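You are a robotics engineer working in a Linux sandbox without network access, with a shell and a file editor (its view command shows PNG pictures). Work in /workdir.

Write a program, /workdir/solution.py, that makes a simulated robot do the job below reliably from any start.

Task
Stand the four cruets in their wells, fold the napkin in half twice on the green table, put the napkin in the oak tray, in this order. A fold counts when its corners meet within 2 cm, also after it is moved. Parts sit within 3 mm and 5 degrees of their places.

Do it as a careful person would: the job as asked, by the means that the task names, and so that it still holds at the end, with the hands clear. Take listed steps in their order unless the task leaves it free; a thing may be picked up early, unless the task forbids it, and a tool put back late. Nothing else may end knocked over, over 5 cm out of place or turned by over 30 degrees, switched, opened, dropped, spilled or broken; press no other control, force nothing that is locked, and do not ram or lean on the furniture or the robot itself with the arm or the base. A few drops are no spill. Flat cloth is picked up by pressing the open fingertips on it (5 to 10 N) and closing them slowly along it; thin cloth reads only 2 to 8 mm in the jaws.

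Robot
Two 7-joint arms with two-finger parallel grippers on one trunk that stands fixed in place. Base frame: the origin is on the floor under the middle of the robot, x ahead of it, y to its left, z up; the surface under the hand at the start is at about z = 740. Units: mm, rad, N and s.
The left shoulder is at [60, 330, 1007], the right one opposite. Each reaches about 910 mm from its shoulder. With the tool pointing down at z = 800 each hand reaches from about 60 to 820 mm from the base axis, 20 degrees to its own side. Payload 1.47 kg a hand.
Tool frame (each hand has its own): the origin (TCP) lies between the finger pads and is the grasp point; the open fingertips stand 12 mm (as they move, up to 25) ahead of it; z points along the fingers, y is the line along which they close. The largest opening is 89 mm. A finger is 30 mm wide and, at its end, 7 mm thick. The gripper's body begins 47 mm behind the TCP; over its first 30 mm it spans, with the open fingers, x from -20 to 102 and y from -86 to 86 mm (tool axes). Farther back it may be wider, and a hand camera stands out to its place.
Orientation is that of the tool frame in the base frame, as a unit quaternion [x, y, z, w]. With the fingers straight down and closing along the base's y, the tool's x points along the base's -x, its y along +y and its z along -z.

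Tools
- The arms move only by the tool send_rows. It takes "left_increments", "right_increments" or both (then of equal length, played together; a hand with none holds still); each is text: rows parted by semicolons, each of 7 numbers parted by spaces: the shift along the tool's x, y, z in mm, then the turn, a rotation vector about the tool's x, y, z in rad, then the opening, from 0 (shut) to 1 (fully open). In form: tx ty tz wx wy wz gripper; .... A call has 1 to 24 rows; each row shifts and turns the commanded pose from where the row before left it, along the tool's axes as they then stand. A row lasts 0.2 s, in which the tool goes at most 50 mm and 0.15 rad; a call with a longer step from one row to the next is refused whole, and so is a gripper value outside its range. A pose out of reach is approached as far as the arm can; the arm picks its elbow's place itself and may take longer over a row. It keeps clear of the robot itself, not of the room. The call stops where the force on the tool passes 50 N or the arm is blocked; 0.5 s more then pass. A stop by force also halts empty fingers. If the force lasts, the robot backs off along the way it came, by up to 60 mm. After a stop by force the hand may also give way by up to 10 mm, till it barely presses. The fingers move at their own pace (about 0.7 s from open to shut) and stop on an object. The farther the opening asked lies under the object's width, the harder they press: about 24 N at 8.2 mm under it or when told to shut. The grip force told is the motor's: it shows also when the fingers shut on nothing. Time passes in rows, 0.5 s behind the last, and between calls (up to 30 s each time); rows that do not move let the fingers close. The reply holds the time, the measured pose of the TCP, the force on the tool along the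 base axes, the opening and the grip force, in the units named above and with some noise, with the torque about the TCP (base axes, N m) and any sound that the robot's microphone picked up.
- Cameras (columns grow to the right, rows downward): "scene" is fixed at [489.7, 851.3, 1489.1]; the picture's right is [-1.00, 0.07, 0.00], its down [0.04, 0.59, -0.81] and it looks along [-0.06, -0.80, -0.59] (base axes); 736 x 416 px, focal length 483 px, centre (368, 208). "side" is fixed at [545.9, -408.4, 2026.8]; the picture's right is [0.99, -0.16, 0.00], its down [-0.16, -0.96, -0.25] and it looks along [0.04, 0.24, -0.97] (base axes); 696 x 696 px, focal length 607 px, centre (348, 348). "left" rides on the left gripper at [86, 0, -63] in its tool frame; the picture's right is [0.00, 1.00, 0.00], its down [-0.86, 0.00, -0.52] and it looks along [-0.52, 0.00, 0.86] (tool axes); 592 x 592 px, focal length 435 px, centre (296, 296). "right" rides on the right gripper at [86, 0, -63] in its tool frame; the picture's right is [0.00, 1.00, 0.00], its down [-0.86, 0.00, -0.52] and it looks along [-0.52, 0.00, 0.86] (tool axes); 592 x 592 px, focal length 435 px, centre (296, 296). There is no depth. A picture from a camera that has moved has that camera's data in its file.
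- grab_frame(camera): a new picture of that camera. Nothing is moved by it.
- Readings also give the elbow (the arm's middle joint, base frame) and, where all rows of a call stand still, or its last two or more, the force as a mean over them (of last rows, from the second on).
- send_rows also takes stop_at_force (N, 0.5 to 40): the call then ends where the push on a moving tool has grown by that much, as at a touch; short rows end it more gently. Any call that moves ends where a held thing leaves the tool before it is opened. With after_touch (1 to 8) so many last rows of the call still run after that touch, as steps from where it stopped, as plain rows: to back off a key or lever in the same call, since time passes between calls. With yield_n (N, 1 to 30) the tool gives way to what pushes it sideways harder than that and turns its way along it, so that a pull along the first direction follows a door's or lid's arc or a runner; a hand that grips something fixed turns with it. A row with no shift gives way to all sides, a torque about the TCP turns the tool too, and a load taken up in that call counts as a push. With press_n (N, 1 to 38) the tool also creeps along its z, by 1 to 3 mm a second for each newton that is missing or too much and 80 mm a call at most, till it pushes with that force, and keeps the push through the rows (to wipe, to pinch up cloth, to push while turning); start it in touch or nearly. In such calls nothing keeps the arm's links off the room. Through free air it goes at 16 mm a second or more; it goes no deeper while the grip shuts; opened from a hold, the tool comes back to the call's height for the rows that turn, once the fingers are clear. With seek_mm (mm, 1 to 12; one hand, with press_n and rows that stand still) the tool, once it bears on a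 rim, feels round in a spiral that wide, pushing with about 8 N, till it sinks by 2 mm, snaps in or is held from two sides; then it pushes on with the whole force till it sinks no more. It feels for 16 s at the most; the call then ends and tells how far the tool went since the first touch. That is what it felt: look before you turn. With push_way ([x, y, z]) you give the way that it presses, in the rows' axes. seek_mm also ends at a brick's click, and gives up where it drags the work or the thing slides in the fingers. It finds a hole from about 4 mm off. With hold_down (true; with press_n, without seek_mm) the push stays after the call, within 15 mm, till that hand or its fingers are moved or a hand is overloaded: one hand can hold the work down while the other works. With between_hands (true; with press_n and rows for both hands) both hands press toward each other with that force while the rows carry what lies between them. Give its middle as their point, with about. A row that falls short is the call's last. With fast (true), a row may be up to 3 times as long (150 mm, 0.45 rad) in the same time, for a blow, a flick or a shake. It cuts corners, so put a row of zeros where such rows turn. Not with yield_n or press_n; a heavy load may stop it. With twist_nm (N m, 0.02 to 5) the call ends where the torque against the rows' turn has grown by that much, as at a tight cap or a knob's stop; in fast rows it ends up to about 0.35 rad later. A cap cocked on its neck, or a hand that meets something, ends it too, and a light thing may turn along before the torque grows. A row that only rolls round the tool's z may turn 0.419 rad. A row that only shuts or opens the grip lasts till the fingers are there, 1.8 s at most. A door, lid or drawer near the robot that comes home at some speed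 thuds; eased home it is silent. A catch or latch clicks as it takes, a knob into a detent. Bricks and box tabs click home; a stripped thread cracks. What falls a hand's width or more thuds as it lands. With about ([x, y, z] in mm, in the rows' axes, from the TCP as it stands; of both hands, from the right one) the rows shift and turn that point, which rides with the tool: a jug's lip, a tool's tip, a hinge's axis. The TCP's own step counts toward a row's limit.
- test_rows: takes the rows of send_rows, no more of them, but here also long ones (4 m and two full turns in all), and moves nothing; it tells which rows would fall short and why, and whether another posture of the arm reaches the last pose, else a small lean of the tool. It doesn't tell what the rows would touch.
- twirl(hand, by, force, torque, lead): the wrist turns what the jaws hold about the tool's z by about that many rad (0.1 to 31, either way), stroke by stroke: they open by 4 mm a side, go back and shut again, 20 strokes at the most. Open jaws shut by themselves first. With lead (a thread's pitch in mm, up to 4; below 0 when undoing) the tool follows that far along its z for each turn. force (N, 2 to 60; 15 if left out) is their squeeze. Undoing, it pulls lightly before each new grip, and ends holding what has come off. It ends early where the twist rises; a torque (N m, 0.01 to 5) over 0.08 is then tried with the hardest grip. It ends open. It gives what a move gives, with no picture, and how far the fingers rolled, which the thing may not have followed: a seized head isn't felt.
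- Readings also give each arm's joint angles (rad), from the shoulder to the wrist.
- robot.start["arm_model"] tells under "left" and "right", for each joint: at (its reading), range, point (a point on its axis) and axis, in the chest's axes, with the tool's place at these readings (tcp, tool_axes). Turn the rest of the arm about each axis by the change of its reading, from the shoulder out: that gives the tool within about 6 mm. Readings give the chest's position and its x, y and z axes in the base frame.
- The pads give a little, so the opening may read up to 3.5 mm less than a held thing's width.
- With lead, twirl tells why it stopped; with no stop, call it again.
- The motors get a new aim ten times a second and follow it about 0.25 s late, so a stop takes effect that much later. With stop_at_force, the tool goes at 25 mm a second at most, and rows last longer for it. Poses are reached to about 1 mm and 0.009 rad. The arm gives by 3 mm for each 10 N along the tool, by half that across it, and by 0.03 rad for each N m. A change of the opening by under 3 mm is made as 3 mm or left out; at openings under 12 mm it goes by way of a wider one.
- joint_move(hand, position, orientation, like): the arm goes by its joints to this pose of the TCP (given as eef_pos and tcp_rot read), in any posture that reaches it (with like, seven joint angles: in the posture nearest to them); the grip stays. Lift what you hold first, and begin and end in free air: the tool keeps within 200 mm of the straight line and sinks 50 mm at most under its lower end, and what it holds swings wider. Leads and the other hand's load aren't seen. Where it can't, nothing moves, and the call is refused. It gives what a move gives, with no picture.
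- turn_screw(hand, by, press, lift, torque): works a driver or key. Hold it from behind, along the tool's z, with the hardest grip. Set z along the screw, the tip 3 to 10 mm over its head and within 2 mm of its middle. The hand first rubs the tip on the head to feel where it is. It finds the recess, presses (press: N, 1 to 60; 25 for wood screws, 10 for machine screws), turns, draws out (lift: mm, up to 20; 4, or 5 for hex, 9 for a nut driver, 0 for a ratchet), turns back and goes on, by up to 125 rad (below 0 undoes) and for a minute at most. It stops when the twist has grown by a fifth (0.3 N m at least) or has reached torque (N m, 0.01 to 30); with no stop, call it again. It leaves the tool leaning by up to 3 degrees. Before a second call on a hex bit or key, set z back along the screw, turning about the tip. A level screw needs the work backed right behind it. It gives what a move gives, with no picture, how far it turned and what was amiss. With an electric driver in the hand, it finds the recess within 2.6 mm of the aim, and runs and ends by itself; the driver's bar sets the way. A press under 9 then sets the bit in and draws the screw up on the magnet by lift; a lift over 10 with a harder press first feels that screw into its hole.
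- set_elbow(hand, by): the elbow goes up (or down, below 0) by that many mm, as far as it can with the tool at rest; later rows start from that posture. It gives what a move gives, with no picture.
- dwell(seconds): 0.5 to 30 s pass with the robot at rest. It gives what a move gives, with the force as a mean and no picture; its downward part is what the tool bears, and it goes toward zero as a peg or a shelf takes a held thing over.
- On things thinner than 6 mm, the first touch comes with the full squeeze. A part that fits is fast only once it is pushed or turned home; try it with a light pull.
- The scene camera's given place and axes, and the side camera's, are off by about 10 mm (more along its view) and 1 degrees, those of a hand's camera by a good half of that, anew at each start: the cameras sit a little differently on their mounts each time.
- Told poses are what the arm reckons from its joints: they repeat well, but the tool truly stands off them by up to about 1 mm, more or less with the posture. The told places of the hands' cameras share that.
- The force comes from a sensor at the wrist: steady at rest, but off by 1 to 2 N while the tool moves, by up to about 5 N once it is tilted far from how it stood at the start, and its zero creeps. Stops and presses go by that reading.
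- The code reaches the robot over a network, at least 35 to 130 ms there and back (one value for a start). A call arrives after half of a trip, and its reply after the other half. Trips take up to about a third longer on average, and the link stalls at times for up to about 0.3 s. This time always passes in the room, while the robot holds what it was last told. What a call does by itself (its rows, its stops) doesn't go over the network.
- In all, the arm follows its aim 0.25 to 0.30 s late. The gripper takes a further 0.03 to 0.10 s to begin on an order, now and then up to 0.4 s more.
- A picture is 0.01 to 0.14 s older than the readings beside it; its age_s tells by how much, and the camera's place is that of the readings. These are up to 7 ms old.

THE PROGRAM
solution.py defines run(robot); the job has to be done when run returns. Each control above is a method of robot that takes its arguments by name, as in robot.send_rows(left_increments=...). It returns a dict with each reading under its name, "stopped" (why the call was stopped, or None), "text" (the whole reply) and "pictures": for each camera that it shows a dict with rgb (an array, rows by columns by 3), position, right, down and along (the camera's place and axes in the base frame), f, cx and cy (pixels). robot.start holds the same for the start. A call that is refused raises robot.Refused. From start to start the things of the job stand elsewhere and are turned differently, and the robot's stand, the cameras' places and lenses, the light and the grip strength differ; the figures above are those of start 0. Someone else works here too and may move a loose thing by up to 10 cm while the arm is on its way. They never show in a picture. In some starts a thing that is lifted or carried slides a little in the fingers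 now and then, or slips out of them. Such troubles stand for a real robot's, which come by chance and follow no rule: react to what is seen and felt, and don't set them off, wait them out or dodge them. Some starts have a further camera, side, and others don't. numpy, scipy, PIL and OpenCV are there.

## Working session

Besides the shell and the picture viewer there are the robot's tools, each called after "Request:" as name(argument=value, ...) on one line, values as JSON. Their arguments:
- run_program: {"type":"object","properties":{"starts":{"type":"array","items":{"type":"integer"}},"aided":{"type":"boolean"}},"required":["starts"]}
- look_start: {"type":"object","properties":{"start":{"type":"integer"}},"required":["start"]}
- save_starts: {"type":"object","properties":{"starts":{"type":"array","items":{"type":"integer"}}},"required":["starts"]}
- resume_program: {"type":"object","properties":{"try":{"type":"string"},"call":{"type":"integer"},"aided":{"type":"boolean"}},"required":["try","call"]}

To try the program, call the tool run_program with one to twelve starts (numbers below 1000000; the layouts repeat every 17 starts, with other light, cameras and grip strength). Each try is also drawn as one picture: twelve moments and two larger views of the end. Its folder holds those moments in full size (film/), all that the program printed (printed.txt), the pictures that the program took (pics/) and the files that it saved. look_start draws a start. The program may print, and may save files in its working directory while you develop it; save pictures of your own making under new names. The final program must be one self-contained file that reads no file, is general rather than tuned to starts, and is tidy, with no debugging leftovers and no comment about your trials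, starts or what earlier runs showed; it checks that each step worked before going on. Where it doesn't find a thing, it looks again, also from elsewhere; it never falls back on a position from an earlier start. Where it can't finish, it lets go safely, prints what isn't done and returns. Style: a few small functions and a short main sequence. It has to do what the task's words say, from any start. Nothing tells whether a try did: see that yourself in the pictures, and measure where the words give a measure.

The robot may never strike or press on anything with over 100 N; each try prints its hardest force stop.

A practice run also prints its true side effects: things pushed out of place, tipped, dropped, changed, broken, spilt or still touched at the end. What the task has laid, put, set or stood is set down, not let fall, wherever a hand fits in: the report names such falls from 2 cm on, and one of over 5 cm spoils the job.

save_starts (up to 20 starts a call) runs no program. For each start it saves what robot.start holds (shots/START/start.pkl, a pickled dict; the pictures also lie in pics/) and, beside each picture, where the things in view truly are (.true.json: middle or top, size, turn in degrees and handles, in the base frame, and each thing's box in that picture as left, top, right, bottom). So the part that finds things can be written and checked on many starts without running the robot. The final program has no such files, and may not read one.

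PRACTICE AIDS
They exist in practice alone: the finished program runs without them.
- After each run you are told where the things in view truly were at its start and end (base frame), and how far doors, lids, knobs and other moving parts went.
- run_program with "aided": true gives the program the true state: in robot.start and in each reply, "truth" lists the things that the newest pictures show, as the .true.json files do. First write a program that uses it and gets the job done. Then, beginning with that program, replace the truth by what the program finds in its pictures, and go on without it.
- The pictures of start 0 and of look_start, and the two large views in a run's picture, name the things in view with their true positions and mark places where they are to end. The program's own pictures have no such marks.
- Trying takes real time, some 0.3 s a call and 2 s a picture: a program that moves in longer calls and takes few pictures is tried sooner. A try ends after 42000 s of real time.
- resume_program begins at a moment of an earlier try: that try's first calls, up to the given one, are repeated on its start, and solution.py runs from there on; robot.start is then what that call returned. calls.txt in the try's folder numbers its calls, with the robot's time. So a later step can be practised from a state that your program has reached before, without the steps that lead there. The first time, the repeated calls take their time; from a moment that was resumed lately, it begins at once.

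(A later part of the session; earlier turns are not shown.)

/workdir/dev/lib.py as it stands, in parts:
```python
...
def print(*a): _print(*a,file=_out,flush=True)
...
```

Request:
run_program(starts=[3705,3706,3707,3708,3709,3710,3711,3712,3713,3714,3715,3716])

```text
start 3705: the program ran to its end; ended at 408 s after 290 calls; force stops 0; side effects: none; picture: runs/093_start3705/film.png
truly, at the start (base frame, mm): salt shaker middle [389.0, 217.0, 771.0], turned 177.0 degrees; pepper shaker middle [458.0, 300.0, 773.0], turned -67.0 degrees; vinegar cruet middle [601.0, 382.0, 785.0], turned -100.0 degrees; oil cruet middle [683.0, 264.0, 785.0], turned 56.0 degrees; napkin middle [578.0, 68.0, 742.0], its own corners [[768.0, -73.0, 741.0], [723.0, 249.0, 741.0], [390.0, 204.0, 740.0], [432.0, -116.0, 741.0]], 98% lying open; green table top [745.0, -33.0, 740.0], turned 90.0 degrees; oak tray top [524.0, -330.0, 748.0], turned 90.0 degrees; oak tray middle [560.0, -330.0, 752.0], turned -90.0 degrees
truly, at the end (base frame, mm): salt shaker middle [680.0, -233.0, 779.0], turned 178.0 degrees; pepper shaker middle [681.0, -288.0, 781.0], turned -85.0 degrees; vinegar cruet middle [681.0, -349.0, 793.0], turned -128.0 degrees; oil cruet middle [681.0, -416.0, 793.0], turned 10.0 degrees; napkin middle [517.0, -3.0, 743.0], its own corners [[446.0, -180.0, 741.0], [444.0, 159.0, 741.0], [440.0, 173.0, 741.0], [441.0, -164.0, 742.0]], 50% lying open; green table top [745.0, -33.0, 740.0], turned 90.0 degrees; oak tray top [524.0, -330.0, 748.0], turned 90.0 degrees
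Stopped: the corners of the first fold do not meet. Not done: fold the napkin in half; fold it in half again; put it in the tray.

start 3706: the program ran to its end; ended at 440 s after 295 calls; force stops 0; side effects: none; picture: runs/093_start3706/film.png
truly, at the start (base frame, mm): salt shaker middle [670.0, 241.0, 771.0], turned 95.0 degrees; pepper shaker middle [401.0, 217.0, 773.0], turned 11.0 degrees; vinegar cruet middle [487.0, 240.0, 785.0], turned -128.0 degrees; oil cruet middle [587.0, 194.0, 785.0], turned 138.0 degrees; napkin middle [531.0, -85.0, 741.0], its own corners [[723.0, -226.0, 741.0], [671.0, 106.0, 741.0], [339.0, 54.0, 741.0], [387.0, -273.0, 741.0]], 100% lying open; green table top [695.0, -133.0, 740.0], turned 90.0 degrees; oak tray top [474.0, -430.0, 748.0], turned 90.0 degrees; oak tray middle [510.0, -430.0, 752.0], turned -90.0 degrees
truly, at the end (base frame, mm): salt shaker middle [631.0, -334.0, 779.0], turned 67.0 degrees; pepper shaker middle [629.0, -389.0, 781.0], turned 53.0 degrees; vinegar cruet middle [630.0, -449.0, 793.0], turned -145.0 degrees; oil cruet middle [629.0, -517.0, 793.0], turned 127.0 degrees; napkin middle [474.0, -428.0, 750.0], its own corners [[397.0, -345.0, 749.0], [397.0, -344.0, 750.0], [395.0, -344.0, 751.0], [395.0, -349.0, 749.0]], 26% lying open; green table top [695.0, -133.0, 740.0], turned 90.0 degrees; oak tray top [474.0, -430.0, 748.0], turned 90.0 degrees; oak tray middle [510.0, -430.0, 752.0], turned -90.0 degrees; tray leaflet middle [906.0, -317.0, 873.0], turned -104.0 degrees
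The cruets stand in their wells and the folded napkin lies in the tray.

start 3707: the program ran to its end; ended at 382 s after 256 calls; force stops 0; side effects: none; picture: runs/093_start3707/film.png
truly, at the start (base frame, mm): salt shaker middle [371.0, 152.0, 771.0], turned -142.0 degrees; pepper shaker middle [664.0, 115.0, 773.0], turned 132.0 degrees; vinegar cruet middle [674.0, 187.0, 785.0], turned 78.0 degrees; oil cruet middle [439.0, 161.0, 785.0], turned 8.0 degrees; napkin middle [467.0, -134.0, 741.0], its own corners [[650.0, -287.0, 741.0], [619.0, 48.0, 741.0], [284.0, 17.0, 741.0], [312.0, -313.0, 741.0]], 100% lying open; green table top [645.0, -183.0, 740.0], turned 90.0 degrees; oak tray top [424.0, -480.0, 748.0], turned 90.0 degrees; oak tray middle [460.0, -480.0, 752.0], turned -90.0 degrees; tray leaflet middle [832.0, -409.0, 873.0], turned -76.0 degrees
truly, at the end (base frame, mm): salt shaker middle [580.0, -383.0, 779.0], turned 121.0 degrees; pepper shaker middle [581.0, -438.0, 781.0], turned 105.0 degrees; vinegar cruet middle [580.0, -500.0, 793.0], turned 35.0 degrees; oil cruet middle [580.0, -567.0, 793.0], turned 6.0 degrees; napkin middle [423.0, -477.0, 750.0], its own corners [[347.0, -393.0, 750.0], [345.0, -393.0, 751.0], [344.0, -393.0, 752.0], [348.0, -396.0, 749.0]], 26% lying open; green table top [645.0, -183.0, 740.0], turned 90.0 degrees; oak tray top [424.0, -480.0, 748.0], turned 90.0 degrees; oak tray middle [460.0, -480.0, 752.0], turned -90.0 degrees; tray leaflet middle [832.0, -409.0, 873.0], turned -76.0 degrees
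The cruets stand in their wells and the folded napkin lies in the tray.

start 3708: the program ran to its end; ended at 443 s after 321 calls; force stops 0; side effects: none; picture: runs/093_start3708/film.png
truly, at the start (base frame, mm): salt shaker middle [296.0, 328.0, 771.0], turned -48.0 degrees; pepper shaker middle [296.0, 390.0, 773.0], turned -177.0 degrees; vinegar cruet middle [480.0, 376.0, 785.0], turned 64.0 degrees; oil cruet middle [706.0, 302.0, 785.0], turned 84.0 degrees; napkin middle [445.0, 82.0, 741.0], its own corners [[636.0, -60.0, 741.0], [586.0, 272.0, 741.0], [254.0, 222.0, 741.0], [300.0, -106.0, 741.0]], 100% lying open; green table top [595.0, 17.0, 740.0], turned 90.0 degrees; oak tray top [374.0, -280.0, 748.0], turned 90.0 degrees; oak tray middle [410.0, -280.0, 752.0], turned -90.0 degrees
truly, at the end (base frame, mm): salt shaker middle [531.0, -183.0, 779.0], turned -80.0 degrees; pepper shaker middle [530.0, -238.0, 781.0], turned 143.0 degrees; vinegar cruet middle [531.0, -298.0, 793.0], turned 38.0 degrees; oil cruet middle [531.0, -367.0, 793.0], turned 57.0 degrees; napkin middle [375.0, -280.0, 750.0], its own corners [[302.0, -194.0, 749.0], [299.0, -194.0, 750.0], [298.0, -194.0, 751.0], [299.0, -200.0, 749.0]], 26% lying open; green table top [595.0, 17.0, 740.0], turned 90.0 degrees; oak tray top [374.0, -280.0, 748.0], turned 90.0 degrees; oak tray middle [410.0, -280.0, 752.0], turned -90.0 degrees; tray leaflet middle [816.0, -183.0, 873.0], turned -99.0 degrees
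The cruets stand in their wells and the folded napkin lies in the tray.

start 3709: the program ran to its end; ended at 426 s after 287 calls; force stops 0; side effects: none; picture: runs/093_start3709/film.png
truly, at the start (base frame, mm): salt shaker middle [350.0, 285.0, 771.0], turned 160.0 degrees; pepper shaker middle [638.0, 226.0, 773.0], turned -82.0 degrees; vinegar cruet middle [701.0, 211.0, 785.0], turned -20.0 degrees; oil cruet middle [471.0, 261.0, 785.0], turned -67.0 degrees; napkin middle [494.0, -27.0, 741.0], its own corners [[690.0, -162.0, 741.0], [627.0, 168.0, 741.0], [298.0, 106.0, 741.0], [356.0, -219.0, 741.0]], 100% lying open; green table top [695.0, -83.0, 740.0], turned 90.0 degrees; oak tray top [474.0, -380.0, 748.0], turned 90.0 degrees; oak tray middle [510.0, -380.0, 752.0], turned -90.0 degrees
truly, at the end (base frame, mm): salt shaker middle [631.0, -282.0, 779.0], turned 156.0 degrees; pepper shaker middle [631.0, -338.0, 781.0], turned -93.0 degrees; vinegar cruet middle [631.0, -397.0, 793.0], turned -36.0 degrees; oil cruet middle [630.0, -465.0, 793.0], turned -77.0 degrees; napkin middle [476.0, -376.0, 750.0], its own corners [[397.0, -294.0, 750.0], [397.0, -293.0, 751.0], [396.0, -294.0, 752.0], [397.0, -298.0, 749.0]], 27% lying open; green table top [695.0, -83.0, 740.0], turned 90.0 degrees; oak tray top [474.0, -380.0, 748.0], turned 90.0 degrees; oak tray middle [510.0, -379.0, 752.0], turned -90.0 degrees; tray leaflet middle [867.0, -306.0, 873.0], turned -92.0 degrees
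The cruets stand in their wells and the folded napkin lies in the tray.

start 3710: the program ran to its end; ended at 403 s after 280 calls; force stops 0; side effects: none; picture: runs/093_start3710/film.png
truly, at the start (base frame, mm): salt shaker middle [575.0, 254.0, 771.0], turned 114.0 degrees; pepper shaker middle [456.0, 369.0, 773.0], turned 58.0 degrees; vinegar cruet middle [428.0, 229.0, 785.0], turned -125.0 degrees; oil cruet middle [605.0, 356.0, 785.0], turned -62.0 degrees; napkin middle [563.0, 6.0, 741.0], its own corners [[766.0, -120.0, 741.0], [689.0, 204.0, 741.0], [362.0, 130.0, 741.0], [434.0, -193.0, 741.0]], 100% lying open; green table top [745.0, -33.0, 740.0], turned 90.0 degrees; oak tray top [524.0, -330.0, 748.0], turned 90.0 degrees
truly, at the end (base frame, mm): salt shaker middle [679.0, -233.0, 779.0], turned 101.0 degrees; pepper shaker middle [680.0, -288.0, 781.0], turned 29.0 degrees; vinegar cruet middle [680.0, -350.0, 793.0], turned -122.0 degrees; oil cruet middle [681.0, -416.0, 793.0], turned -87.0 degrees; napkin middle [523.0, -329.0, 750.0], its own corners [[446.0, -246.0, 750.0], [444.0, -247.0, 750.0], [442.0, -246.0, 751.0], [446.0, -251.0, 749.0]], 26% lying open; green table top [745.0, -33.0, 740.0], turned 90.0 degrees; oak tray top [524.0, -330.0, 748.0], turned 90.0 degrees; oak tray middle [560.0, -330.0, 752.0], turned -90.0 degrees; tray leaflet middle [968.0, -187.0, 873.0], turned -73.0 degrees
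The cruets stand in their wells and the folded napkin lies in the tray.

start 3711: the program ran to its end; ended at 404 s after 282 calls; force stops 0; side effects: none; picture: runs/093_start3711/film.png
truly, at the start (base frame, mm): salt shaker middle [573.0, 268.0, 771.0], turned 22.0 degrees; pepper shaker middle [443.0, 366.0, 773.0], turned 58.0 degrees; vinegar cruet middle [382.0, 187.0, 785.0], turned 175.0 degrees; oil cruet middle [310.0, 232.0, 785.0], turned -35.0 degrees; napkin middle [445.0, -18.0, 741.0], its own corners [[636.0, -160.0, 741.0], [586.0, 173.0, 741.0], [254.0, 122.0, 741.0], [300.0, -205.0, 741.0]], 100% lying open; green table top [595.0, -83.0, 740.0], turned 90.0 degrees; oak tray top [374.0, -380.0, 748.0], turned 90.0 degrees; oak tray middle [410.0, -380.0, 752.0], turned -90.0 degrees; tray leaflet middle [770.0, -246.0, 873.0], turned -98.0 degrees
truly, at the end (base frame, mm): salt shaker middle [530.0, -283.0, 779.0], turned 11.0 degrees; pepper shaker middle [531.0, -338.0, 781.0], turned 21.0 degrees; vinegar cruet middle [530.0, -398.0, 793.0], turned 144.0 degrees; oil cruet middle [531.0, -468.0, 793.0], turned -31.0 degrees; napkin middle [377.0, -383.0, 750.0], its own corners [[300.0, -300.0, 749.0], [299.0, -299.0, 750.0], [296.0, -300.0, 750.0], [299.0, -305.0, 749.0]], 26% lying open; green table top [595.0, -83.0, 740.0], turned 90.0 degrees; oak tray top [374.0, -380.0, 748.0], turned 90.0 degrees; oak tray middle [410.0, -380.0, 752.0], turned -90.0 degrees; tray leaflet middle [770.0, -246.0, 873.0], turned -98.0 degrees
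The cruets stand in their wells and the folded napkin lies in the tray.

start 3712: the program ran to its end; ended at 439 s after 300 calls; force stops 0; side effects: none; picture: runs/093_start3712/film.png
truly, at the start (base frame, mm): salt shaker middle [663.0, 227.0, 771.0], turned 57.0 degrees; pepper shaker middle [487.0, 255.0, 773.0], turned 172.0 degrees; vinegar cruet middle [361.0, 366.0, 785.0], turned -7.0 degrees; oil cruet middle [251.0, 401.0, 785.0], turned -129.0 degrees; napkin middle [408.0, 55.0, 741.0], its own corners [[592.0, -96.0, 741.0], [558.0, 238.0, 741.0], [224.0, 204.0, 741.0], [254.0, -125.0, 741.0]], 100% lying open; green table top [595.0, -33.0, 740.0], turned 90.0 degrees; oak tray top [374.0, -330.0, 748.0], turned 90.0 degrees; oak tray middle [410.0, -330.0, 752.0], turned -90.0 degrees; tray leaflet middle [780.0, -297.0, 873.0], turned -95.0 degrees
truly, at the end (base frame, mm): salt shaker middle [530.0, -232.0, 779.0], turned 34.0 degrees; pepper shaker middle [530.0, -288.0, 781.0], turned 159.0 degrees; vinegar cruet middle [531.0, -348.0, 793.0], turned -50.0 degrees; oil cruet middle [530.0, -416.0, 793.0], turned 173.0 degrees; napkin middle [375.0, -328.0, 750.0], its own corners [[297.0, -246.0, 749.0], [296.0, -245.0, 750.0], [295.0, -245.0, 751.0], [296.0, -249.0, 749.0]], 26% lying open; green table top [595.0, -33.0, 740.0], turned 90.0 degrees; oak tray top [374.0, -330.0, 748.0], turned 90.0 degrees; oak tray middle [410.0, -330.0, 752.0], turned -90.0 degrees; tray leaflet middle [780.0, -297.0, 873.0], turned -95.0 degrees
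The cruets stand in their wells and the folded napkin lies in the tray.

start 3713: the program ran to its end; ended at 501 s after 349 calls; force stops 0; side effects: none; picture: runs/093_start3713/film.png
truly, at the start (base frame, mm): salt shaker middle [503.0, 254.0, 771.0], turned 40.0 degrees; pepper shaker middle [486.0, 147.0, 773.0], turned 158.0 degrees; vinegar cruet middle [672.0, 227.0, 785.0], turned -104.0 degrees; oil cruet middle [411.0, 114.0, 785.0], turned 61.0 degrees; napkin middle [595.0, -68.0, 741.0], its own corners [[786.0, -210.0, 741.0], [736.0, 123.0, 741.0], [404.0, 72.0, 741.0], [450.0, -255.0, 741.0]], 100% lying open; green table top [745.0, -133.0, 740.0], turned 90.0 degrees; oak tray top [524.0, -430.0, 748.0], turned 90.0 degrees
truly, at the end (base frame, mm): salt shaker middle [681.0, -333.0, 779.0], turned 35.0 degrees; pepper shaker middle [681.0, -387.0, 781.0], turned -170.0 degrees; vinegar cruet middle [680.0, -449.0, 793.0], turned -88.0 degrees; oil cruet middle [680.0, -516.0, 793.0], turned 58.0 degrees; napkin middle [524.0, -440.0, 750.0], its own corners [[446.0, -357.0, 749.0], [445.0, -357.0, 750.0], [443.0, -360.0, 751.0], [445.0, -361.0, 749.0]], 25% lying open; green table top [745.0, -133.0, 740.0], turned 90.0 degrees; oak tray top [524.0, -430.0, 748.0], turned 90.0 degrees; oak tray middle [560.0, -430.0, 752.0], turned -90.0 degrees; tray leaflet middle [917.0, -282.0, 873.0], turned -94.0 degrees
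The cruets stand in their wells and the folded napkin lies in the tray.

start 3714: the program ran to its end; ended at 455 s after 314 calls; force stops 0; side effects: none; picture: runs/093_start3714/film.png
truly, at the start (base frame, mm): salt shaker middle [315.0, 330.0, 771.0], turned -113.0 degrees; pepper shaker middle [484.0, 406.0, 773.0], turned 5.0 degrees; vinegar cruet middle [437.0, 273.0, 785.0], turned 61.0 degrees; oil cruet middle [549.0, 380.0, 785.0], turned -164.0 degrees; napkin middle [428.0, 4.0, 741.0], its own corners [[613.0, -146.0, 741.0], [577.0, 188.0, 741.0], [243.0, 152.0, 741.0], [275.0, -177.0, 741.0]], 100% lying open; green table top [595.0, -33.0, 740.0], turned 90.0 degrees; oak tray top [374.0, -330.0, 748.0], turned 90.0 degrees; oak tray middle [410.0, -330.0, 752.0], turned -90.0 degrees
truly, at the end (base frame, mm): salt shaker middle [530.0, -232.0, 779.0], turned -103.0 degrees; pepper shaker middle [530.0, -288.0, 781.0], turned -1.0 degrees; vinegar cruet middle [530.0, -348.0, 793.0], turned 54.0 degrees; oil cruet middle [529.0, -415.0, 793.0], turned -177.0 degrees; napkin middle [371.0, -337.0, 750.0], its own corners [[294.0, -254.0, 749.0], [293.0, -254.0, 750.0], [290.0, -254.0, 751.0], [293.0, -257.0, 749.0]], 26% lying open; green table top [595.0, -33.0, 740.0], turned 90.0 degrees; oak tray top [374.0, -329.0, 748.0], turned 90.0 degrees; oak tray middle [410.0, -329.0, 752.0], turned -90.0 degrees; tray leaflet middle [802.0, -276.0, 873.0], turned -79.0 degrees
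The cruets stand in their wells and the folded napkin lies in the tray.

start 3715: the program ran to its end; ended at 409 s after 293 calls; force stops 0; side effects: none; picture: runs/093_start3715/film.png
truly, at the start (base frame, mm): salt shaker middle [593.0, 268.0, 771.0], turned 112.0 degrees; pepper shaker middle [343.0, 316.0, 773.0], turned -168.0 degrees; vinegar cruet middle [490.0, 387.0, 785.0], turned 1.0 degrees; oil cruet middle [766.0, 340.0, 785.0], turned -51.0 degrees; napkin middle [447.0, 63.0, 741.0], its own corners [[642.0, -74.0, 741.0], [583.0, 257.0, 741.0], [253.0, 198.0, 741.0], [307.0, -129.0, 741.0]], 100% lying open; green table top [645.0, -33.0, 740.0], turned 90.0 degrees; oak tray top [424.0, -330.0, 748.0], turned 90.0 degrees; oak tray middle [460.0, -330.0, 752.0], turned -90.0 degrees
truly, at the end (base frame, mm): salt shaker middle [580.0, -232.0, 779.0], turned 101.0 degrees; pepper shaker middle [580.0, -287.0, 781.0], turned 162.0 degrees; vinegar cruet middle [581.0, -349.0, 793.0], turned -27.0 degrees; oil cruet middle [581.0, -417.0, 793.0], turned -82.0 degrees; napkin middle [423.0, -327.0, 750.0], its own corners [[346.0, -244.0, 749.0], [344.0, -244.0, 750.0], [343.0, -244.0, 751.0], [345.0, -247.0, 749.0]], 26% lying open; green table top [645.0, -33.0, 740.0], turned 90.0 degrees; oak tray top [424.0, -330.0, 748.0], turned 90.0 degrees; oak tray middle [460.0, -330.0, 752.0], turned -90.0 degrees; tray leaflet middle [850.0, -193.0, 873.0], turned -98.0 degrees
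The cruets stand in their wells and the folded napkin lies in the tray.

start 3716: the program ran to its end; ended at 396 s after 279 calls; force stops 0; side effects: none; picture: runs/093_start3716/film.png
truly, at the start (base frame, mm): salt shaker middle [468.0, 98.0, 772.0], turned -145.0 degrees; pepper shaker middle [372.0, 79.0, 774.0], turned -16.0 degrees; vinegar cruet middle [440.0, 207.0, 785.0], turned 92.0 degrees; oil cruet middle [516.0, 232.0, 785.0], turned -21.0 degrees; napkin middle [410.0, -77.0, 742.0], its own corners [[610.0, -204.0, 741.0], [540.0, 114.0, 741.0], [213.0, 50.0, 741.0], [278.0, -273.0, 741.0]], 98% lying open; green table top [595.0, -183.0, 740.0], turned 90.0 degrees; oak tray top [374.0, -480.0, 748.0], turned 90.0 degrees; oak tray middle [410.0, -480.0, 752.0], turned -90.0 degrees
truly, at the end (base frame, mm): salt shaker middle [528.0, -385.0, 779.0], turned -102.0 degrees; pepper shaker middle [528.0, -440.0, 781.0], turned -12.0 degrees; vinegar cruet middle [529.0, -501.0, 793.0], turned 9.0 degrees; oil cruet middle [528.0, -569.0, 793.0], turned -40.0 degrees; napkin middle [371.0, -478.0, 750.0], its own corners [[297.0, -392.0, 749.0], [297.0, -392.0, 750.0], [295.0, -392.0, 751.0], [295.0, -396.0, 749.0]], 26% lying open; green table top [595.0, -183.0, 740.0], turned 90.0 degrees; oak tray top [373.0, -481.0, 748.0], turned 90.0 degrees; oak tray middle [409.0, -481.0, 752.0], turned -90.0 degrees; tray leaflet middle [811.0, -372.0, 873.0], turned -99.0 degrees
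The cruets stand in their wells and the folded napkin lies in the tray.
```

```bash
cd /workdir && cat tools/nap.py | head -60; python3 tools/nap.py runs/093_start3705; tail -50 runs/093_start3705/calls.txt | cut -c1-170; ls runs/093_start3705/pics | tail -20
```

```text
# montage of the napkin looks of unaided tries, rectified to the table
import sys, json, glob, os, numpy as np, cv2
sys.path.insert(0,'/workdir')
from PIL import Image, ImageDraw
from solution_v8 import View, TABLE
rows=[]
for d in sys.argv[1:]:
    row=[]
    for f in sorted(glob.glob(f'/workdir/runs/{d}/pics/*_right.png')):
        j=json.load(open(f[:-4]+'.json'))
        if abs(j['position'][2]-1183)<6 and j['along'][0]<-0.4 or abs(j['position'][2]-1183)<6 and abs(j['along'][1])<0.05:
            j['rgb']=np.array(Image.open(f).convert('RGB')); v=View(j,np.zeros(6))
            X,Y=np.meshgrid(np.arange(360,660,1.4),np.arange(-220,240,1.4),indexing='ij')
            p=v.pixels(np.stack([X,Y,X*0+TABLE+2],-1)).astype(np.float32)
            t=Image.fromarray(cv2.remap(j['rgb'],p,None,cv2.INTER_LINEAR)); ImageDraw.Draw(t).text((3,3),d[-4:]+' '+os.path.basename(f)[:3],fill=(255,255,0)); row.append(t)
    rows.append(row[1:])
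w,h=rows[0][0].size; C=5; n=sum((len(r)+C-1)//C for r in rows)
im=Image.new('RGB',(w*C,h*n)); y=0
for r in rows:
    for i,t in enumerate(r): im.paste(t,(w*(i%C),h*(y+i//C)))
    y+=(len(r)+C-1)//C
im.save('/tmp/nap.png')
241 322.4 s send_rows
242 323.5 s send_rows
243 324.9 s send_rows
244 325.7 s send_rows
245 327.7 s joint_move
246 330.3 s joint_move
247 331.2 s send_rows
248 332.6 s joint_move
249 334.7 s joint_move
250 334.7 s grab_frame
251 337.1 s joint_move
252 339.0 s joint_move
253 341.1 s joint_move
254 343.1 s joint_move
255 345.5 s send_rows
256 346.5 s send_rows
257 347.7 s send_rows
258 350.1 s send_rows
259 350.9 s send_rows
260 351.9 s send_rows
261 353.4 s send_rows
262 354.6 s joint_move
263 356.7 s joint_move
264 358.6 s joint_move
265 360.4 s joint_move
266 360.5 s grab_frame
267 362.5 s joint_move
268 364.1 s joint_move
269 366.3 s joint_move
270 368.5 s joint_move
271 370.9 s send_rows
272 372.6 s send_rows
273 373.9 s send_rows
274 383.3 s send_rows
275 385.7 s send_rows
276 387.5 s send_rows
277 390.0 s send_rows
278 393.3 s send_rows
279 394.7 s send_rows
280 395.9 s send_rows
281 398.2 s send_rows
282 399.6 s joint_move
283 400.9 s joint_move
284 402.3 s joint_move
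285 403.8 s joint_move
286 403.8 s grab_frame
287 405.0 s send_rows
288 405.9 s send_rows
289 406.7 s send_rows
290 407.5 s send_rows
240_right.json
240_right.png
242_right.json
242_right.png
246_right.json
246_right.png
251_right.json
251_right.png
259_right.json
259_right.png
262_right.json
262_right.png
266_right.json
266_right.png
286_right.json
286_right.png
303_right.json
303_right.png
325_right.json
325_right.pngTraceback (most recent call last):
  File "/workdir/tools/nap.py", line 17, in <module>
    w,h=rows[0][0].size; C=5; n=sum((len(r)+C-1)//C for r in rows)
        ~~~~~~~^^^
IndexError: list index out of range
```

```bash
cd /workdir && cat src/e_cloth.py
```

```text
def cloth_outline(corners, z):
    """Points along the sides of a four-cornered piece of cloth, and their normals."""
    corners = np.c_[np.reshape(corners, (4, 2)), np.full(4, z)]
    sides = np.roll(corners, -1, axis=0) - corners
    points = corners[:, None] + sides[:, None] * np.linspace(0.04, 0.96, 30)[:, None]
    return points.reshape(-1, 3), np.repeat(np.cross(sides, UP) / norm(sides, axis=1, keepdims=True), 30, axis=0)


def lengths(corners):
    """Of the far, left, near and right side."""
    return norm(np.roll(corners, -1, axis=0) - corners, axis=1)


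def excess(corners, size):
    """By how much each side is longer than that of flat cloth of this size; opposite sides share a column."""
    return lengths(corners).reshape(2, 2) - size[::-1] + 2


def fit_cloth(view, size, z):
    """Corners (far right, far left, near left, near right) of blue cloth of about this size, or None;
    and the share of the straight lines between them that its edges follow."""
    def blue(colours):
        return 1.3 * colours[..., 2] - colours[..., 1]
    usual = np.median(blue(view.image))
    score, (*middle, yaw) = spot_rectangle(view, lambda colours: np.clip(blue(colours) - usual, -0.05, 0.45),
                                           size, z, np.arange(-45, 45, 3))
    if score < 0.13:
        return None, 0.0
    guess = [middle + (unit(yaw) * size[0] * ahead + unit(yaw + 90) * size[1] * left)[:2] / 2
             for ahead, left in ((1, -1), (1, 1), (-1, 1), (-1, -1))]
    corners, share = fit([view], lambda _, values: cloth_outline(values, z), np.ravel(guess), 12.0, (14, 8, 4, 3))
    return np.c_[corners.reshape(4, 2), np.full(4, z)], share


def spot_cloth(view, size, z):
    """The best outline of cloth that lies flat, or else is shortened by a ridge along or across it."""
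    best = -np.inf, None, 0.0
    for ridge in ((0, 0), (25, 0), (0, 25)):
        corners, share = fit_cloth(view, np.subtract(size, ridge), z)
        merit = -np.inf if corners is None else share - excess(corners, size).max() / 200 - sum(ridge) / 800
        if merit > best[0]:
            best = merit, corners, share
    return best[1:]
```

```bash
cd /workdir && python3 tools/nap.py 093_start3705; ls runs/093_start3705/film
```

```text
00_0s.png
01_23s.png
02_42s.png
03_77s.png
04_102s.png
05_123s.png
06_156s.png
07_183s.png
08_227s.png
09_285s.png
10_335s.png
11_408s.png
```

View /tmp/nap.png

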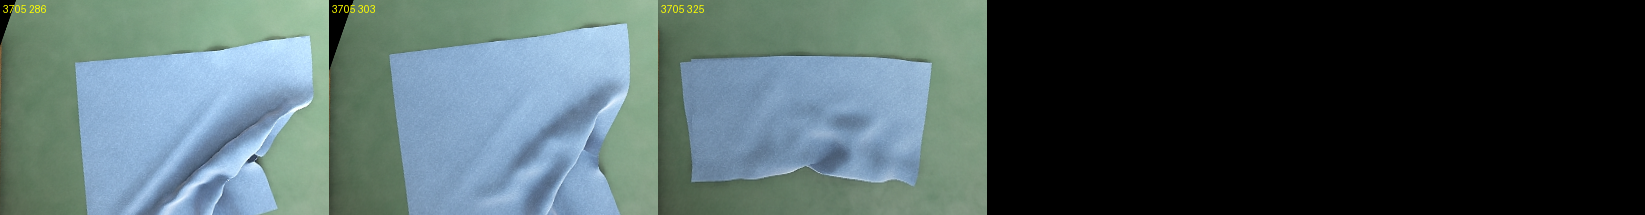

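View /workdir/runs/093_start3705/film.png

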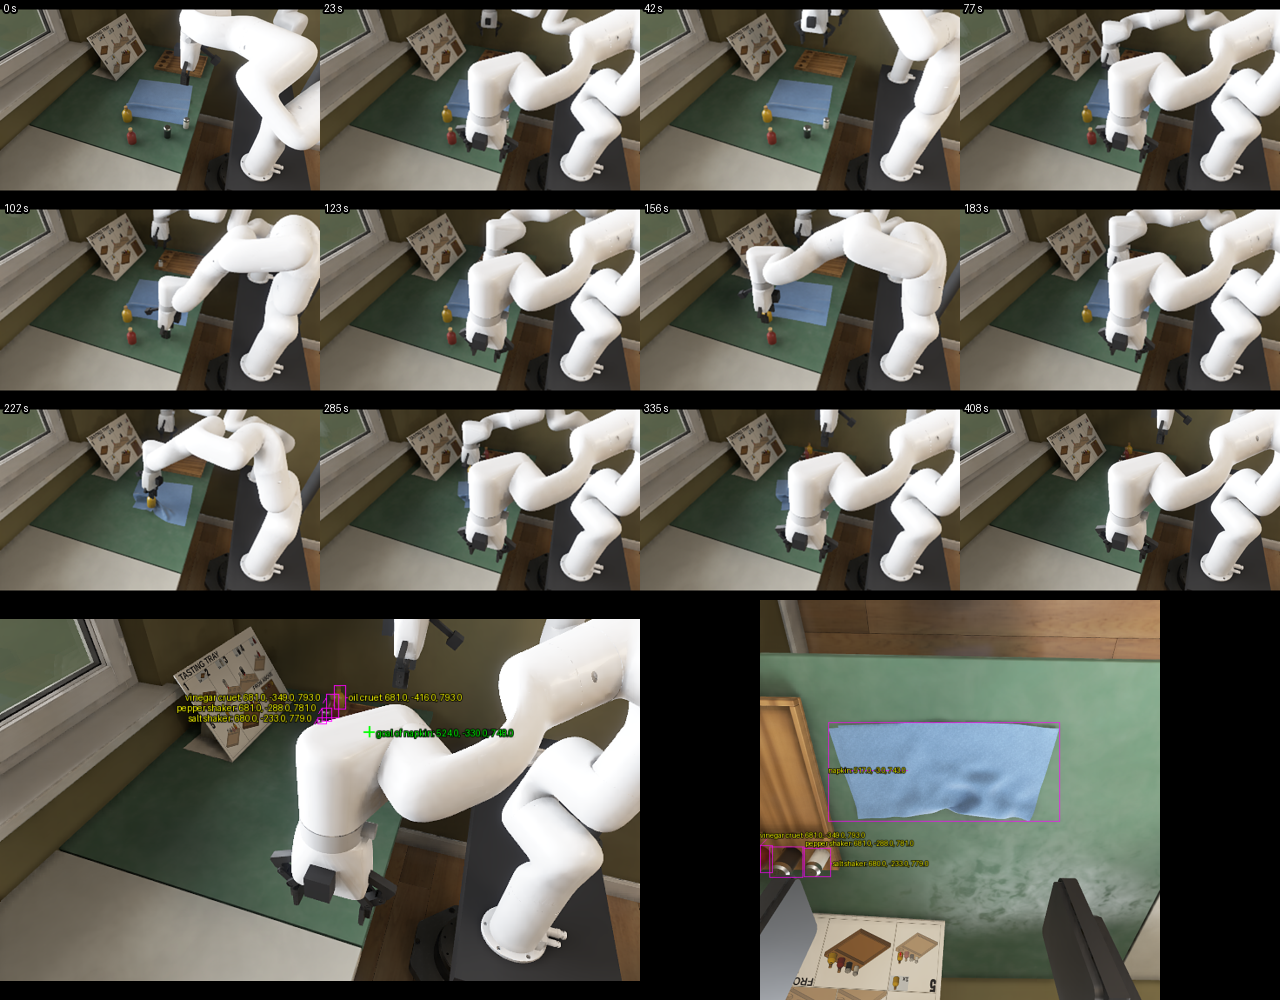

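```bash
cd /workdir && python3 - <<'E'
from PIL import Image
d='runs/093_start3705/film/'
ims=[Image.open(d+f) for f in ['06_156s.png','07_183s.png','08_227s.png']]
print(ims[0].size)
w,h=ims[0].size
box=(int(w*0.28),int(h*0.25),int(w*0.72),int(h*0.8))
cs=[i.crop(box).resize((640,450)) for i in ims]
o=Image.new('RGB',(640*3,450))
for k,c in enumerate(cs): o.paste(c,(640*k,0))
o.save('/tmp/a.png')
E
sed -n 120,200p runs/093_start3705/calls.txt | tr '\n' ';'; ls runs/093_start3705/pics | grep png | tr '\n' ' '; cat src/f_cruet_steps.py
```

```text
(640, 400)
120 161.8 s send_rows;121 164.1 s send_rows;122 164.2 s grab_frame;123 165.2 s send_rows;124 165.3 s grab_frame;125 166.1 s send_rows;126 168.8 s send_rows;127 168.8 s grab_frame;128 172.2 s send_rows;129 173.2 s send_rows;130 174.8 s send_rows;131 177.0 s joint_move;132 179.2 s joint_move;133 181.3 s joint_move;134 182.8 s joint_move;135 183.8 s send_rows;136 183.9 s grab_frame;137 185.7 s send_rows;138 188.8 s send_rows;139 188.9 s grab_frame;140 189.8 s send_rows;141 191.7 s send_rows;142 191.8 s grab_frame;143 192.8 s send_rows;144 192.9 s grab_frame;145 193.8 s send_rows;146 195.9 s send_rows;147 196.0 s grab_frame;148 197.4 s send_rows;149 198.6 s joint_move;150 200.0 s joint_move;151 202.2 s send_rows;152 202.3 s grab_frame;153 203.6 s send_rows;154 204.4 s send_rows;155 207.5 s send_rows;156 208.5 s send_rows;157 209.9 s send_rows;158 210.7 s send_rows;159 210.8 s grab_frame;160 213.0 s joint_move;161 215.0 s joint_move;162 216.0 s send_rows;163 216.1 s grab_frame;164 217.1 s send_rows;165 220.3 s send_rows;166 220.4 s grab_frame;167 221.3 s send_rows;168 223.2 s send_rows;169 223.3 s grab_frame;170 224.3 s send_rows;171 224.4 s grab_frame;172 225.4 s send_rows;173 227.2 s send_rows;174 228.4 s send_rows;175 229.6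 s send_rows;176 232.5 s joint_move;177 232.6 s grab_frame;178 237.5 s joint_move;179 237.6 s grab_frame;180 243.4 s joint_move;181 244.4 s send_rows;182 244.5 s grab_frame;183 245.5 s send_rows;184 248.7 s send_rows;185 248.8 s grab_frame;186 249.7 s send_rows;187 255.7 s send_rows;188 255.8 s grab_frame;189 256.6 s send_rows;190 256.7 s grab_frame;191 257.6 s send_rows;192 258.6 s send_rows;193 258.6 s grab_frame;194 262.1 s send_rows;195 263.1 s send_rows;196 264.7 s send_rows;197 266.9 s joint_move;198 268.9 s joint_move;199 270.4 s joint_move;200 271.9 s joint_move;000_left.png 000_right.png 000_scene.png 000_side.png 012_right.png 018_right.png 020_right.png 023_right.png 025_right.png 027_right.png 030_right.png 040_left.png 043_left.png 051_right.png 054_right.png 058_right.png 060_right.png 064_right.png 070_right.png 078_right.png 083_left.png 087_left.png 090_left.png 092_left.png 096_left.png 107_right.png 110_right.png 114_right.png 116_right.png 119_right.png 125_right.png 133_right.png 138_left.png 141_left.png 145_left.png 147_left.png 150_left.png 161_right.png 164_right.png 167_right.png 170_right.png 173_right.png 178_right.png 186_right.png 191_left.png 194_left.png 197_left.png 199_left.png 206_left.png 208_left.png 212_left.png 215_left.png 218_left.png 221_left.png 224_left.png 234_right.png 237_right.png 240_right.png 242_right.png 246_right.png 251_right.png 259_right.png 262_right.png 266_right.png 286_right.png 303_right.png 325_right.png 

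# ---------------------------------------------------------------- the cruets

GRASP = 50.0            # height of the grip above a cruet's foot
LYING_GRASP = 33.0      # and above the table, when it has fallen over
SLIDE = 10.0            # a cruet that has slid farther than this in the fingers is set down and gripped anew
WELL_TUCK = 130.0       # keeps the right elbow off the wall behind the tray
TRAY_LOOKOUTS = PARK[RIGHT][0], (560, -130, 1100), (450, -60, 1120)
CRUET_LOOKOUTS = ((500, 100, 1120), 90), ((500, 400, 1100), 270)
SEARCH = (400, 300), (650, 300), (450, 20), (700, 20)
TIPPING_WRIST = np.array([345.0, -10.0, 0.0])       # above this place the right wrist can lay the hand nearly level


def find_tray(bot, scene):
    """Look for the tray from high up; gives the view that shows it."""
    known = scene.tray is not None
    for pos in ([on_tray(scene.tray, 70, 100, 1080)] if known else []) + list(TRAY_LOOKOUTS):
        view = bot.look_from(RIGHT, pos, -90, PARK[RIGHT][2])
        tray = spot_tray(view, scene.tray[2] if known else None)
        if tray is not None:
            scene.tray = tray
            return view
    raise Failed("the tray is not to be seen")


def measure_tray(bot, scene):
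    """Circle the empty wells with the right hand's camera."""
    for _ in range(3):
        find_tray(bot, scene)
        yaw, views = scene.tray[2], []
        bot.swing(RIGHT, on_tray(scene.tray, WELLS_AHEAD, 30, 930), down(yaw - 90), WELL_TUCK)
        for ahead, left, z, turn in ((0, 30, 930, -90), (-30, 0, 930, -180), (0, -30, 930, -260), (0, 30, 840, -260),
                                     (0, 0, 840, -175), (0, 0, 840, -90)):
            bot.go(RIGHT, on_tray(scene.tray, WELLS_AHEAD + ahead, left, z), down(yaw + turn))
            views.append(bot.look(RIGHT))
        tray = fit_tray(views, scene.tray)
        if tray is not None:
            scene.tray = tray
            return
    raise Failed("the wells are not to be made out")


def distance(hand, points):
    return norm(points[..., :2] - SHOULDER[hand], axis=-1)


def hand_for(point):
    return RIGHT if distance(RIGHT, point) <= REACH else LEFT


def tuck_for(hand, point):
    return np.interp(point[1], [-150, 100], [WELL_TUCK, 60]) * (hand == RIGHT)


def room(points, others):
    """How far the nearest of the other cruets stands from these points, as far as that matters."""
    return min([norm((point - other)[:2]) for point in points for other in others] + [75])


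def others_of(scene, cruet):
    """The places that the other cruets take up now or later."""
    return [*scene.feet.values(), *(well_of(scene.tray, other) for other in CRUETS if other != cruet)]


def places(scene, cruet, centre, half):
    """Where near centre this cruet may stand: on the table, off the leaflet behind the tray and off the others."""
    feet = grid(at(centre, 0), half, min(3.0, half / 45)).reshape(-1, 3)
    feet[:, 2] = ground_at(scene.tray, feet)
    ahead, left = (feet[:, :2] - scene.tray[:2]).T
    free = (ahead > -200) & (left > -130) & ((ahead < 250) | (left > 380)) & (distance(LEFT, feet) < 1100)
    for other in [foot for which, foot in scene.feet.items() if which != cruet]:
        free &= norm((feet - other)[:, :2], axis=1) > 25
    return feet[free]


def note_cruet(scene, cruet, views, centre, half):
    """Look for a standing cruet near centre; gives its foot, which the scene keeps, or None."""
    foot = spot_cruet(views, cruet, places(scene, cruet, centre, half))
    if foot is not None:
        scene.feet[cruet] = foot
    return foot


def survey_cruets(bot, scene):
    """See the cruets from both sides with the left hand's camera, which calibrates it too."""
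    views = [bot.look_from(LEFT, *lookout) for lookout in CRUET_LOOKOUTS]
    middle = np.mean([view.eye for view in views], axis=0)
    fit_cruets(views, places(scene, None, middle, 330))
    for some in (views, views[:1], views[1:]):
        for cruet in reversed(CRUETS):
            if cruet not in scene.feet:
                note_cruet(scene, cruet, some, middle, 330)
    scene.table = views[0]


def look_around(bot, scene, place):
    """Two views of a place, from either side of the arm's way to it."""
    hand = hand_for(place)
    bearing = heading_of(place[:2] - SHOULDER[hand])
    middle = at(SHOULDER[hand], 1050) + unit(bearing) * np.clip(distance(hand, place) - 40, 260, 540)
    middle[1] = max(middle[1], scene.tray[1] + 130)
    spots = [middle + unit(bearing + turn) * 90 for turn in (-90, 90)]
    return [bot.look_from(hand, spot, heading_of(place - spot), tuck_for(hand, spot)) for spot in spots]


def take_fallen(bot, cruet, hand, point, rot):
    """Grip a lying cruet and lift it; tells whether the hand holds it."""
    bot.park(OTHER[hand])
    bot.swing(hand, at(point, ALOFT), rot, tuck_for(hand, point))
    bot.go(hand, point + UP * 70, rot, 2 * cruet.radius + 20)
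    if not bot.go(hand, point, stop_at_force=6):
        bot.grip([hand], [2 * cruet.radius + 4, 0])
    if not holds(bot, hand, cruet):
        bot.grip([hand], [2 * cruet.radius + 20])
    bot.go(hand, at(point, ALOFT))
    return holds(bot, hand, cruet)


def put_fallen(bot, cruet, hand, point, rot):
    """Bring the held cruet to the table and let go of it; gives the place."""
    if not bot.swing(hand, at(point, ALOFT), rot, tuck_for(hand, point)):
        bot.go(hand, point + UP * 25, rot)
    if holds(bot, hand, cruet):
        bot.go(hand, point - UP * 10, stop_at_force=3, step=4)
    bot.grip([hand], [2 * cruet.radius + 4, 2 * cruet.radius + 20])
    bot.go(hand, at(bot.pos(hand), ALOFT))
    return bot.pos(hand)


def stand_up(bot, scene, cruet, point, heading):
    """Lay a fallen cruet in a free lane, its top ahead; or, where it lies so, take it aslant and tip it upright.

    Gives the place to look for it afterwards."""
    others = others_of(scene, cruet)
    free = max(range(-120, 21, 20), key=lambda y: min(abs(y - other[1]) for other in others))
    lane = np.array([490, free, TABLE + LYING_GRASP])

    def cost(yaw):
        roll = abs(wrap(yaw + 180 - heading_of(point[:2] - SHOULDER[hand_for(point)])))
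        return max(roll, 120) - 2 * room([point - unit(yaw) * out for out in (50, 90)], others)
    if norm(point - lane) < 30 and abs(wrap(heading)) < 15:
        hand, taken, goal = RIGHT, down(heading + 180, 30, heading + 180), lane + [90, 0, 3]
        outward = heading_of(goal - TIPPING_WRIST)
        put = down(outward + 180, 60, outward)
    else:
        yaw = min(heading, heading + 180, key=cost)
        hand, taken, goal, put = hand_for(point), down(yaw), lane, down(yaw - heading)
    return put_fallen(bot, cruet, hand, goal, put) if take_fallen(bot, cruet, hand, point, taken) else point


def find_cruet(bot, scene, cruet):
    """Search the table for a cruet, beginning where it was left, and stand it up if it has fallen over.

    Tells whether it stands. One that lies hard by the others has to wait until they are gone."""
    waiting = [at(place, TABLE) for place in (scene.left_at.get(cruet, SEARCH[1]), *SEARCH, scene.tray)]
    for _ in range(14):
        place = waiting.pop(0)
        views = look_around(bot, scene, place)
        foot, heading = spot_fallen(views, cruet, places(scene, cruet, place, 180))
        if foot is not None:
            point = foot + unit(heading) * 36 + UP * (LYING_GRASP - cruet.radius)
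            if room([point], scene.feet.values()) < cruet.radius + 45:
                break
            scene.left_at[cruet] = at(stand_up(bot, scene, cruet, point, heading), TABLE)
            waiting[:0] = scene.left_at[cruet], place
        elif note_cruet(scene, cruet, views, place, 180) is not None:
            return True
        if not waiting:
            break
    return False


def grasp_rotation(hand, foot, cruet, others):
    """Fingers and camera clear of the other cruets; leaning outward where the arm is at full stretch."""
    bearing, beyond = heading_of(foot[:2] - SHOULDER[hand]), distance(hand, foot) - REACH
    rolls = np.arange(-40, 41, 10) if beyond > 0 else np.arange(-130, 101, 10)

    def cost(yaw):
        across = unit(yaw + 90)
        fingers = room([foot + across * side * (cruet.radius + out) for side in (-1, 1) for out in (0, 30)], others)
        camera = room([foot - unit(yaw) * out for out in (40, 80)], others)
        return abs(wrap(yaw - (bearing + 180 if hand == LEFT else 270))) / 90 - fingers / 5 - min(camera, 50) / 20
    yaw = min(bearing + 180 + SIDE[hand] * rolls, key=cost)
    return down(yaw, beyond / 3 + 8 if beyond > 0 else 0, yaw + 180)


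def holds(bot, hand, cruet):
    return abs(bot.gap(hand) - 2 * cruet.radius + 0.5) < 2.5


def foot_held(bot, hand, hold):
    return bot.pos(hand) + bot.rot(hand).apply(hold)


def approach(bot, scene, cruet, hand):
    """Bring the open hand over the cruet; tells whether it stands where it was last seen."""
    foot = scene.feet.pop(cruet)
    rot = grasp_rotation(hand, foot, cruet, others_of(scene, cruet))
    bot.park(OTHER[hand])
    bot.swing(hand, at(foot, ALOFT + 15), rot, tuck_for(hand, foot))
    bot.go(hand, foot + UP * 122, rot, 2 * cruet.radius + 26)
    seen = note_cruet(scene, cruet, [bot.look(hand)], foot, 50)
    return seen is not None and norm(seen - foot) < 20


def take(bot, scene, cruet, hand):
    """Grip the cruet under the hand; gives its foot in the tool's frame, or None."""
    width, foot = 2 * cruet.radius, scene.feet.pop(cruet)
    bot.go(hand, foot + UP * 115)
    if not bot.go(hand, foot + UP * GRASP, stop_at_force=6):
        foot = fit_foot(bot.look(hand), cruet, foot)
        if not bot.go(hand, foot + UP * GRASP, stop_at_force=6):
            bot.grip([hand], [width + 4, 0])
        if holds(bot, hand, cruet):
            scene.taken = bot.pos(hand), bot.rot(hand)
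            return bot.rot(hand).inv().apply(fit_foot(bot.look(hand), cruet, foot) - bot.pos(hand))
        bot.grip([hand], [width + 26])
    bot.go(hand, at(bot.pos(hand), ALOFT))
    return None


def secure(bot, hand, cruet, hold):
    """Whether the cruet is still squeezed and has not slid far."""
    if not holds(bot, hand, cruet) or bot.now[hand + "_grasp_force"] < 10:
        return False
    foot = foot_held(bot, hand, hold)
    return foot[2] - fit_sunk(bot.look(hand), cruet, foot)[2] < SLIDE


def carry(bot, scene, cruet, hand, hold, goal, rot):
    """Take the held cruet to above a point, as low as the other things allow; tells whether that went well."""
    start = bot.pos(hand)
    way = np.linspace(start, goal, 50)[:, :2]
    crowded = any(norm(way - other[:2], axis=1).min() < 75 for other in scene.feet.values())
    z = ALOFT if crowded or ground_at(scene.tray, start) > TABLE else start[2] + 45
    if bot.go(hand, start + UP * 25) or not secure(bot, hand, cruet, hold):
        return False
    stopped = bot.go(hand, at(start, z)) or bot.go(hand, at(goal, z), rot, step=30)
    return not stopped and secure(bot, hand, cruet, hold)


def lower(bot, scene, cruet, hand, hold):
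    """Lower the held cruet until it is felt to stand; tells whether it does, or is gone from the fingers."""
    foot = foot_held(bot, hand, hold)
    scene.feet[cruet] = at(foot, ground_at(scene.tray, foot))
    touched = bot.go(hand, bot.pos(hand) + scene.feet[cruet] - foot - UP * 8, stop_at_force=4, step=4)
    return bool(touched) or bot.gap(hand) < cruet.radius


def set_down(bot, scene, cruet, hand, hold):
    """Stand the cruet, if it is still between the fingers, and let go. Where nothing bears it, it is put back."""
    if bot.gap(hand) > cruet.radius and not lower(bot, scene, cruet, hand, hold):
        pos, rot = scene.taken
        bot.go(hand, at(bot.pos(hand), ALOFT))
        bot.go(hand, at(pos, ALOFT), rot)
        lower(bot, scene, cruet, hand, hold)
    bot.grip([hand], [2 * cruet.radius + 24])
    bot.go(hand, at(bot.pos(hand), ALOFT))


def relay_spot(scene, foot):
    """An even, free place that both hands reach: not far from foot, but well off the edges of table and napkin.

    The floor looks even too, so the place must lie as far onto the table as the tray's near end, and a bit more."""
    spots = grid(np.array([450, 300, TABLE]), 200, 10.0).reshape(-1, 3)
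    on_table = (spots - at(scene.tray, TABLE)) @ unit(scene.tray[2]) > 15 - TRAY_SIZE[0] / 2
    spots = spots[on_table & (distance(RIGHT, spots) < REACH - 15) & (distance(LEFT, spots) > 280)]
    rings = np.concatenate([circle(12) * radius for radius in (10, 25, 50, 80)])
    uneven = np.nan_to_num(scene.table.colours(spots[:, None] + rings).std(axis=1).max(axis=1), nan=1)
    crowding = sum(np.maximum(0, 90 - norm(spots - other, axis=1)) for other in scene.feet.values())
    return spots[np.argmin(norm(spots - foot, axis=1) + 3000 * uneven + 100 * crowding)]


def relay(bot, scene, cruet, hold):
    """The left hand sets its cruet down where the right hand reaches it."""
    foot = foot_held(bot, LEFT, hold)
    spot = relay_spot(scene, foot)
    before, after = (heading_of(point[:2] - SHOULDER[LEFT]) for point in (foot, spot))
    turn = Rot.from_euler("z", after - before, degrees=True)
    carry(bot, scene, cruet, LEFT, hold, spot + turn.apply(bot.pos(LEFT) - foot), turn * bot.rot(LEFT))
    set_down(bot, scene, cruet, LEFT, hold)


def sink(bot, well, hold, feel):
    """Lower the held cruet into the well; tells whether it reached the floor. With feel, it may search on the rim."""
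    def above_floor():
        return foot_held(bot, RIGHT, hold)[2] - FLOOR
    rot, lead = bot.rot(RIGHT), bot.rot(RIGHT).apply(hold)
    for _ in range(2):
        bot.go(RIGHT, well - lead + UP * 14, rot)
    bot.go(RIGHT, at(well, FLOOR - 8) - lead, rot, stop_at_force=5, step=3)
    before = np.inf
    while 3 < above_floor() < before - 1:
        before = above_floor()
        bot.grip([RIGHT], [0] * 8, press_n=10)
    if above_floor() > 4 and feel:
        bot.grip([RIGHT], [0] * 3, press_n=10, seek_mm=6)
    return above_floor() < 4


def beside_wells(scene):
    return on_tray(scene.tray, WELLS_AHEAD, 260, ALOFT)


def seat(bot, scene, cruet, hold):
    """Look at the well and at the held cruet and put one in the other; tells whether it is in.

    The hand comes from beside the tray, and goes back there with a cruet that does not go in."""
    for feel in (False, False, True):
        rot = down(scene.tray[2] - 90)
        if ground_at(scene.tray, bot.pos(RIGHT)) == TABLE or bot.pos(RIGHT)[2] > ALOFT + 50:
            bot.swing(RIGHT, beside_wells(scene), rot, WELL_TUCK)
        if not holds(bot, RIGHT, cruet) or bot.go(RIGHT, at(well_of(scene.tray, cruet), ALOFT), rot):
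            break
        view = bot.look(RIGHT)
        tray = fit_well(view, scene.tray, cruet)
        if tray is None:
            find_tray(bot, scene)
            continue
        slid = bot.rot(RIGHT).inv().apply(fit_sunk(view, cruet, foot_held(bot, RIGHT, hold)) - bot.pos(RIGHT))
        scene.tray = tray
        if norm(slid - hold) > SLIDE:
            break
        if sink(bot, well_of(tray, cruet), slid, feel):
            return True
        bot.go(RIGHT, at(bot.pos(RIGHT), ALOFT))
    if holds(bot, RIGHT, cruet):
        bot.go(RIGHT, beside_wells(scene))
    return False


def seen_in_well(bot, scene, cruet):
    well = well_of(scene.tray, cruet)
    bot.go(RIGHT, at(well, ALOFT), down(scene.tray[2] - 90))
    return stands_in(bot.look(RIGHT), cruet, well)


def insert(bot, scene, cruet, hold):
    """The right hand stands its cruet in the well; tells whether it is seen to stand there."""
    arrived = carry(bot, scene, cruet, RIGHT, hold, beside_wells(scene), down(scene.tray[2] - 90))
    if not (arrived and seat(bot, scene, cruet, hold)):
        set_down(bot, scene, cruet, RIGHT, hold)
        return False
    bot.grip([RIGHT], [2 * cruet.radius + 16])
    bot.go(RIGHT, at(bot.pos(RIGHT), ALOFT))
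    return seen_in_well(bot, scene, cruet)


def stand_cruet(bot, scene, cruet):
    """Bring a cruet from wherever it is to its well; tells whether that worked."""
    for _ in range(8):
        if cruet not in scene.feet and not find_cruet(bot, scene, cruet):
            break
        hand = hand_for(scene.feet[cruet])
        hold = take(bot, scene, cruet, hand) if approach(bot, scene, cruet, hand) else None
        if hold is not None and hand == LEFT:
            relay(bot, scene, cruet, hold)
        done = hold is not None and hand == RIGHT and insert(bot, scene, cruet, hold)
        scene.left_at[cruet] = bot.pos(hand)
        if done:
            return True
    return False


def stand_cruets(bot, scene):
    measure_tray(bot, scene)
    survey_cruets(bot, scene)
    seated = []
    for _ in range(3):
        seated += [cruet for cruet in CRUETS if cruet not in seated and stand_cruet(bot, scene, cruet)]
        bot.grip([RIGHT], [OPEN])
        view = find_tray(bot, scene)
        seated = [cruet for cruet in seated
                  if stands_in(view, cruet, well_of(scene.tray, cruet)) or seen_in_well(bot, scene, cruet)]
        if len(seated) == len(CRUETS):
            return
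    raise Failed("not in their wells: " + ", ".join(cruet.name for cruet in CRUETS if cruet not in seated))
```

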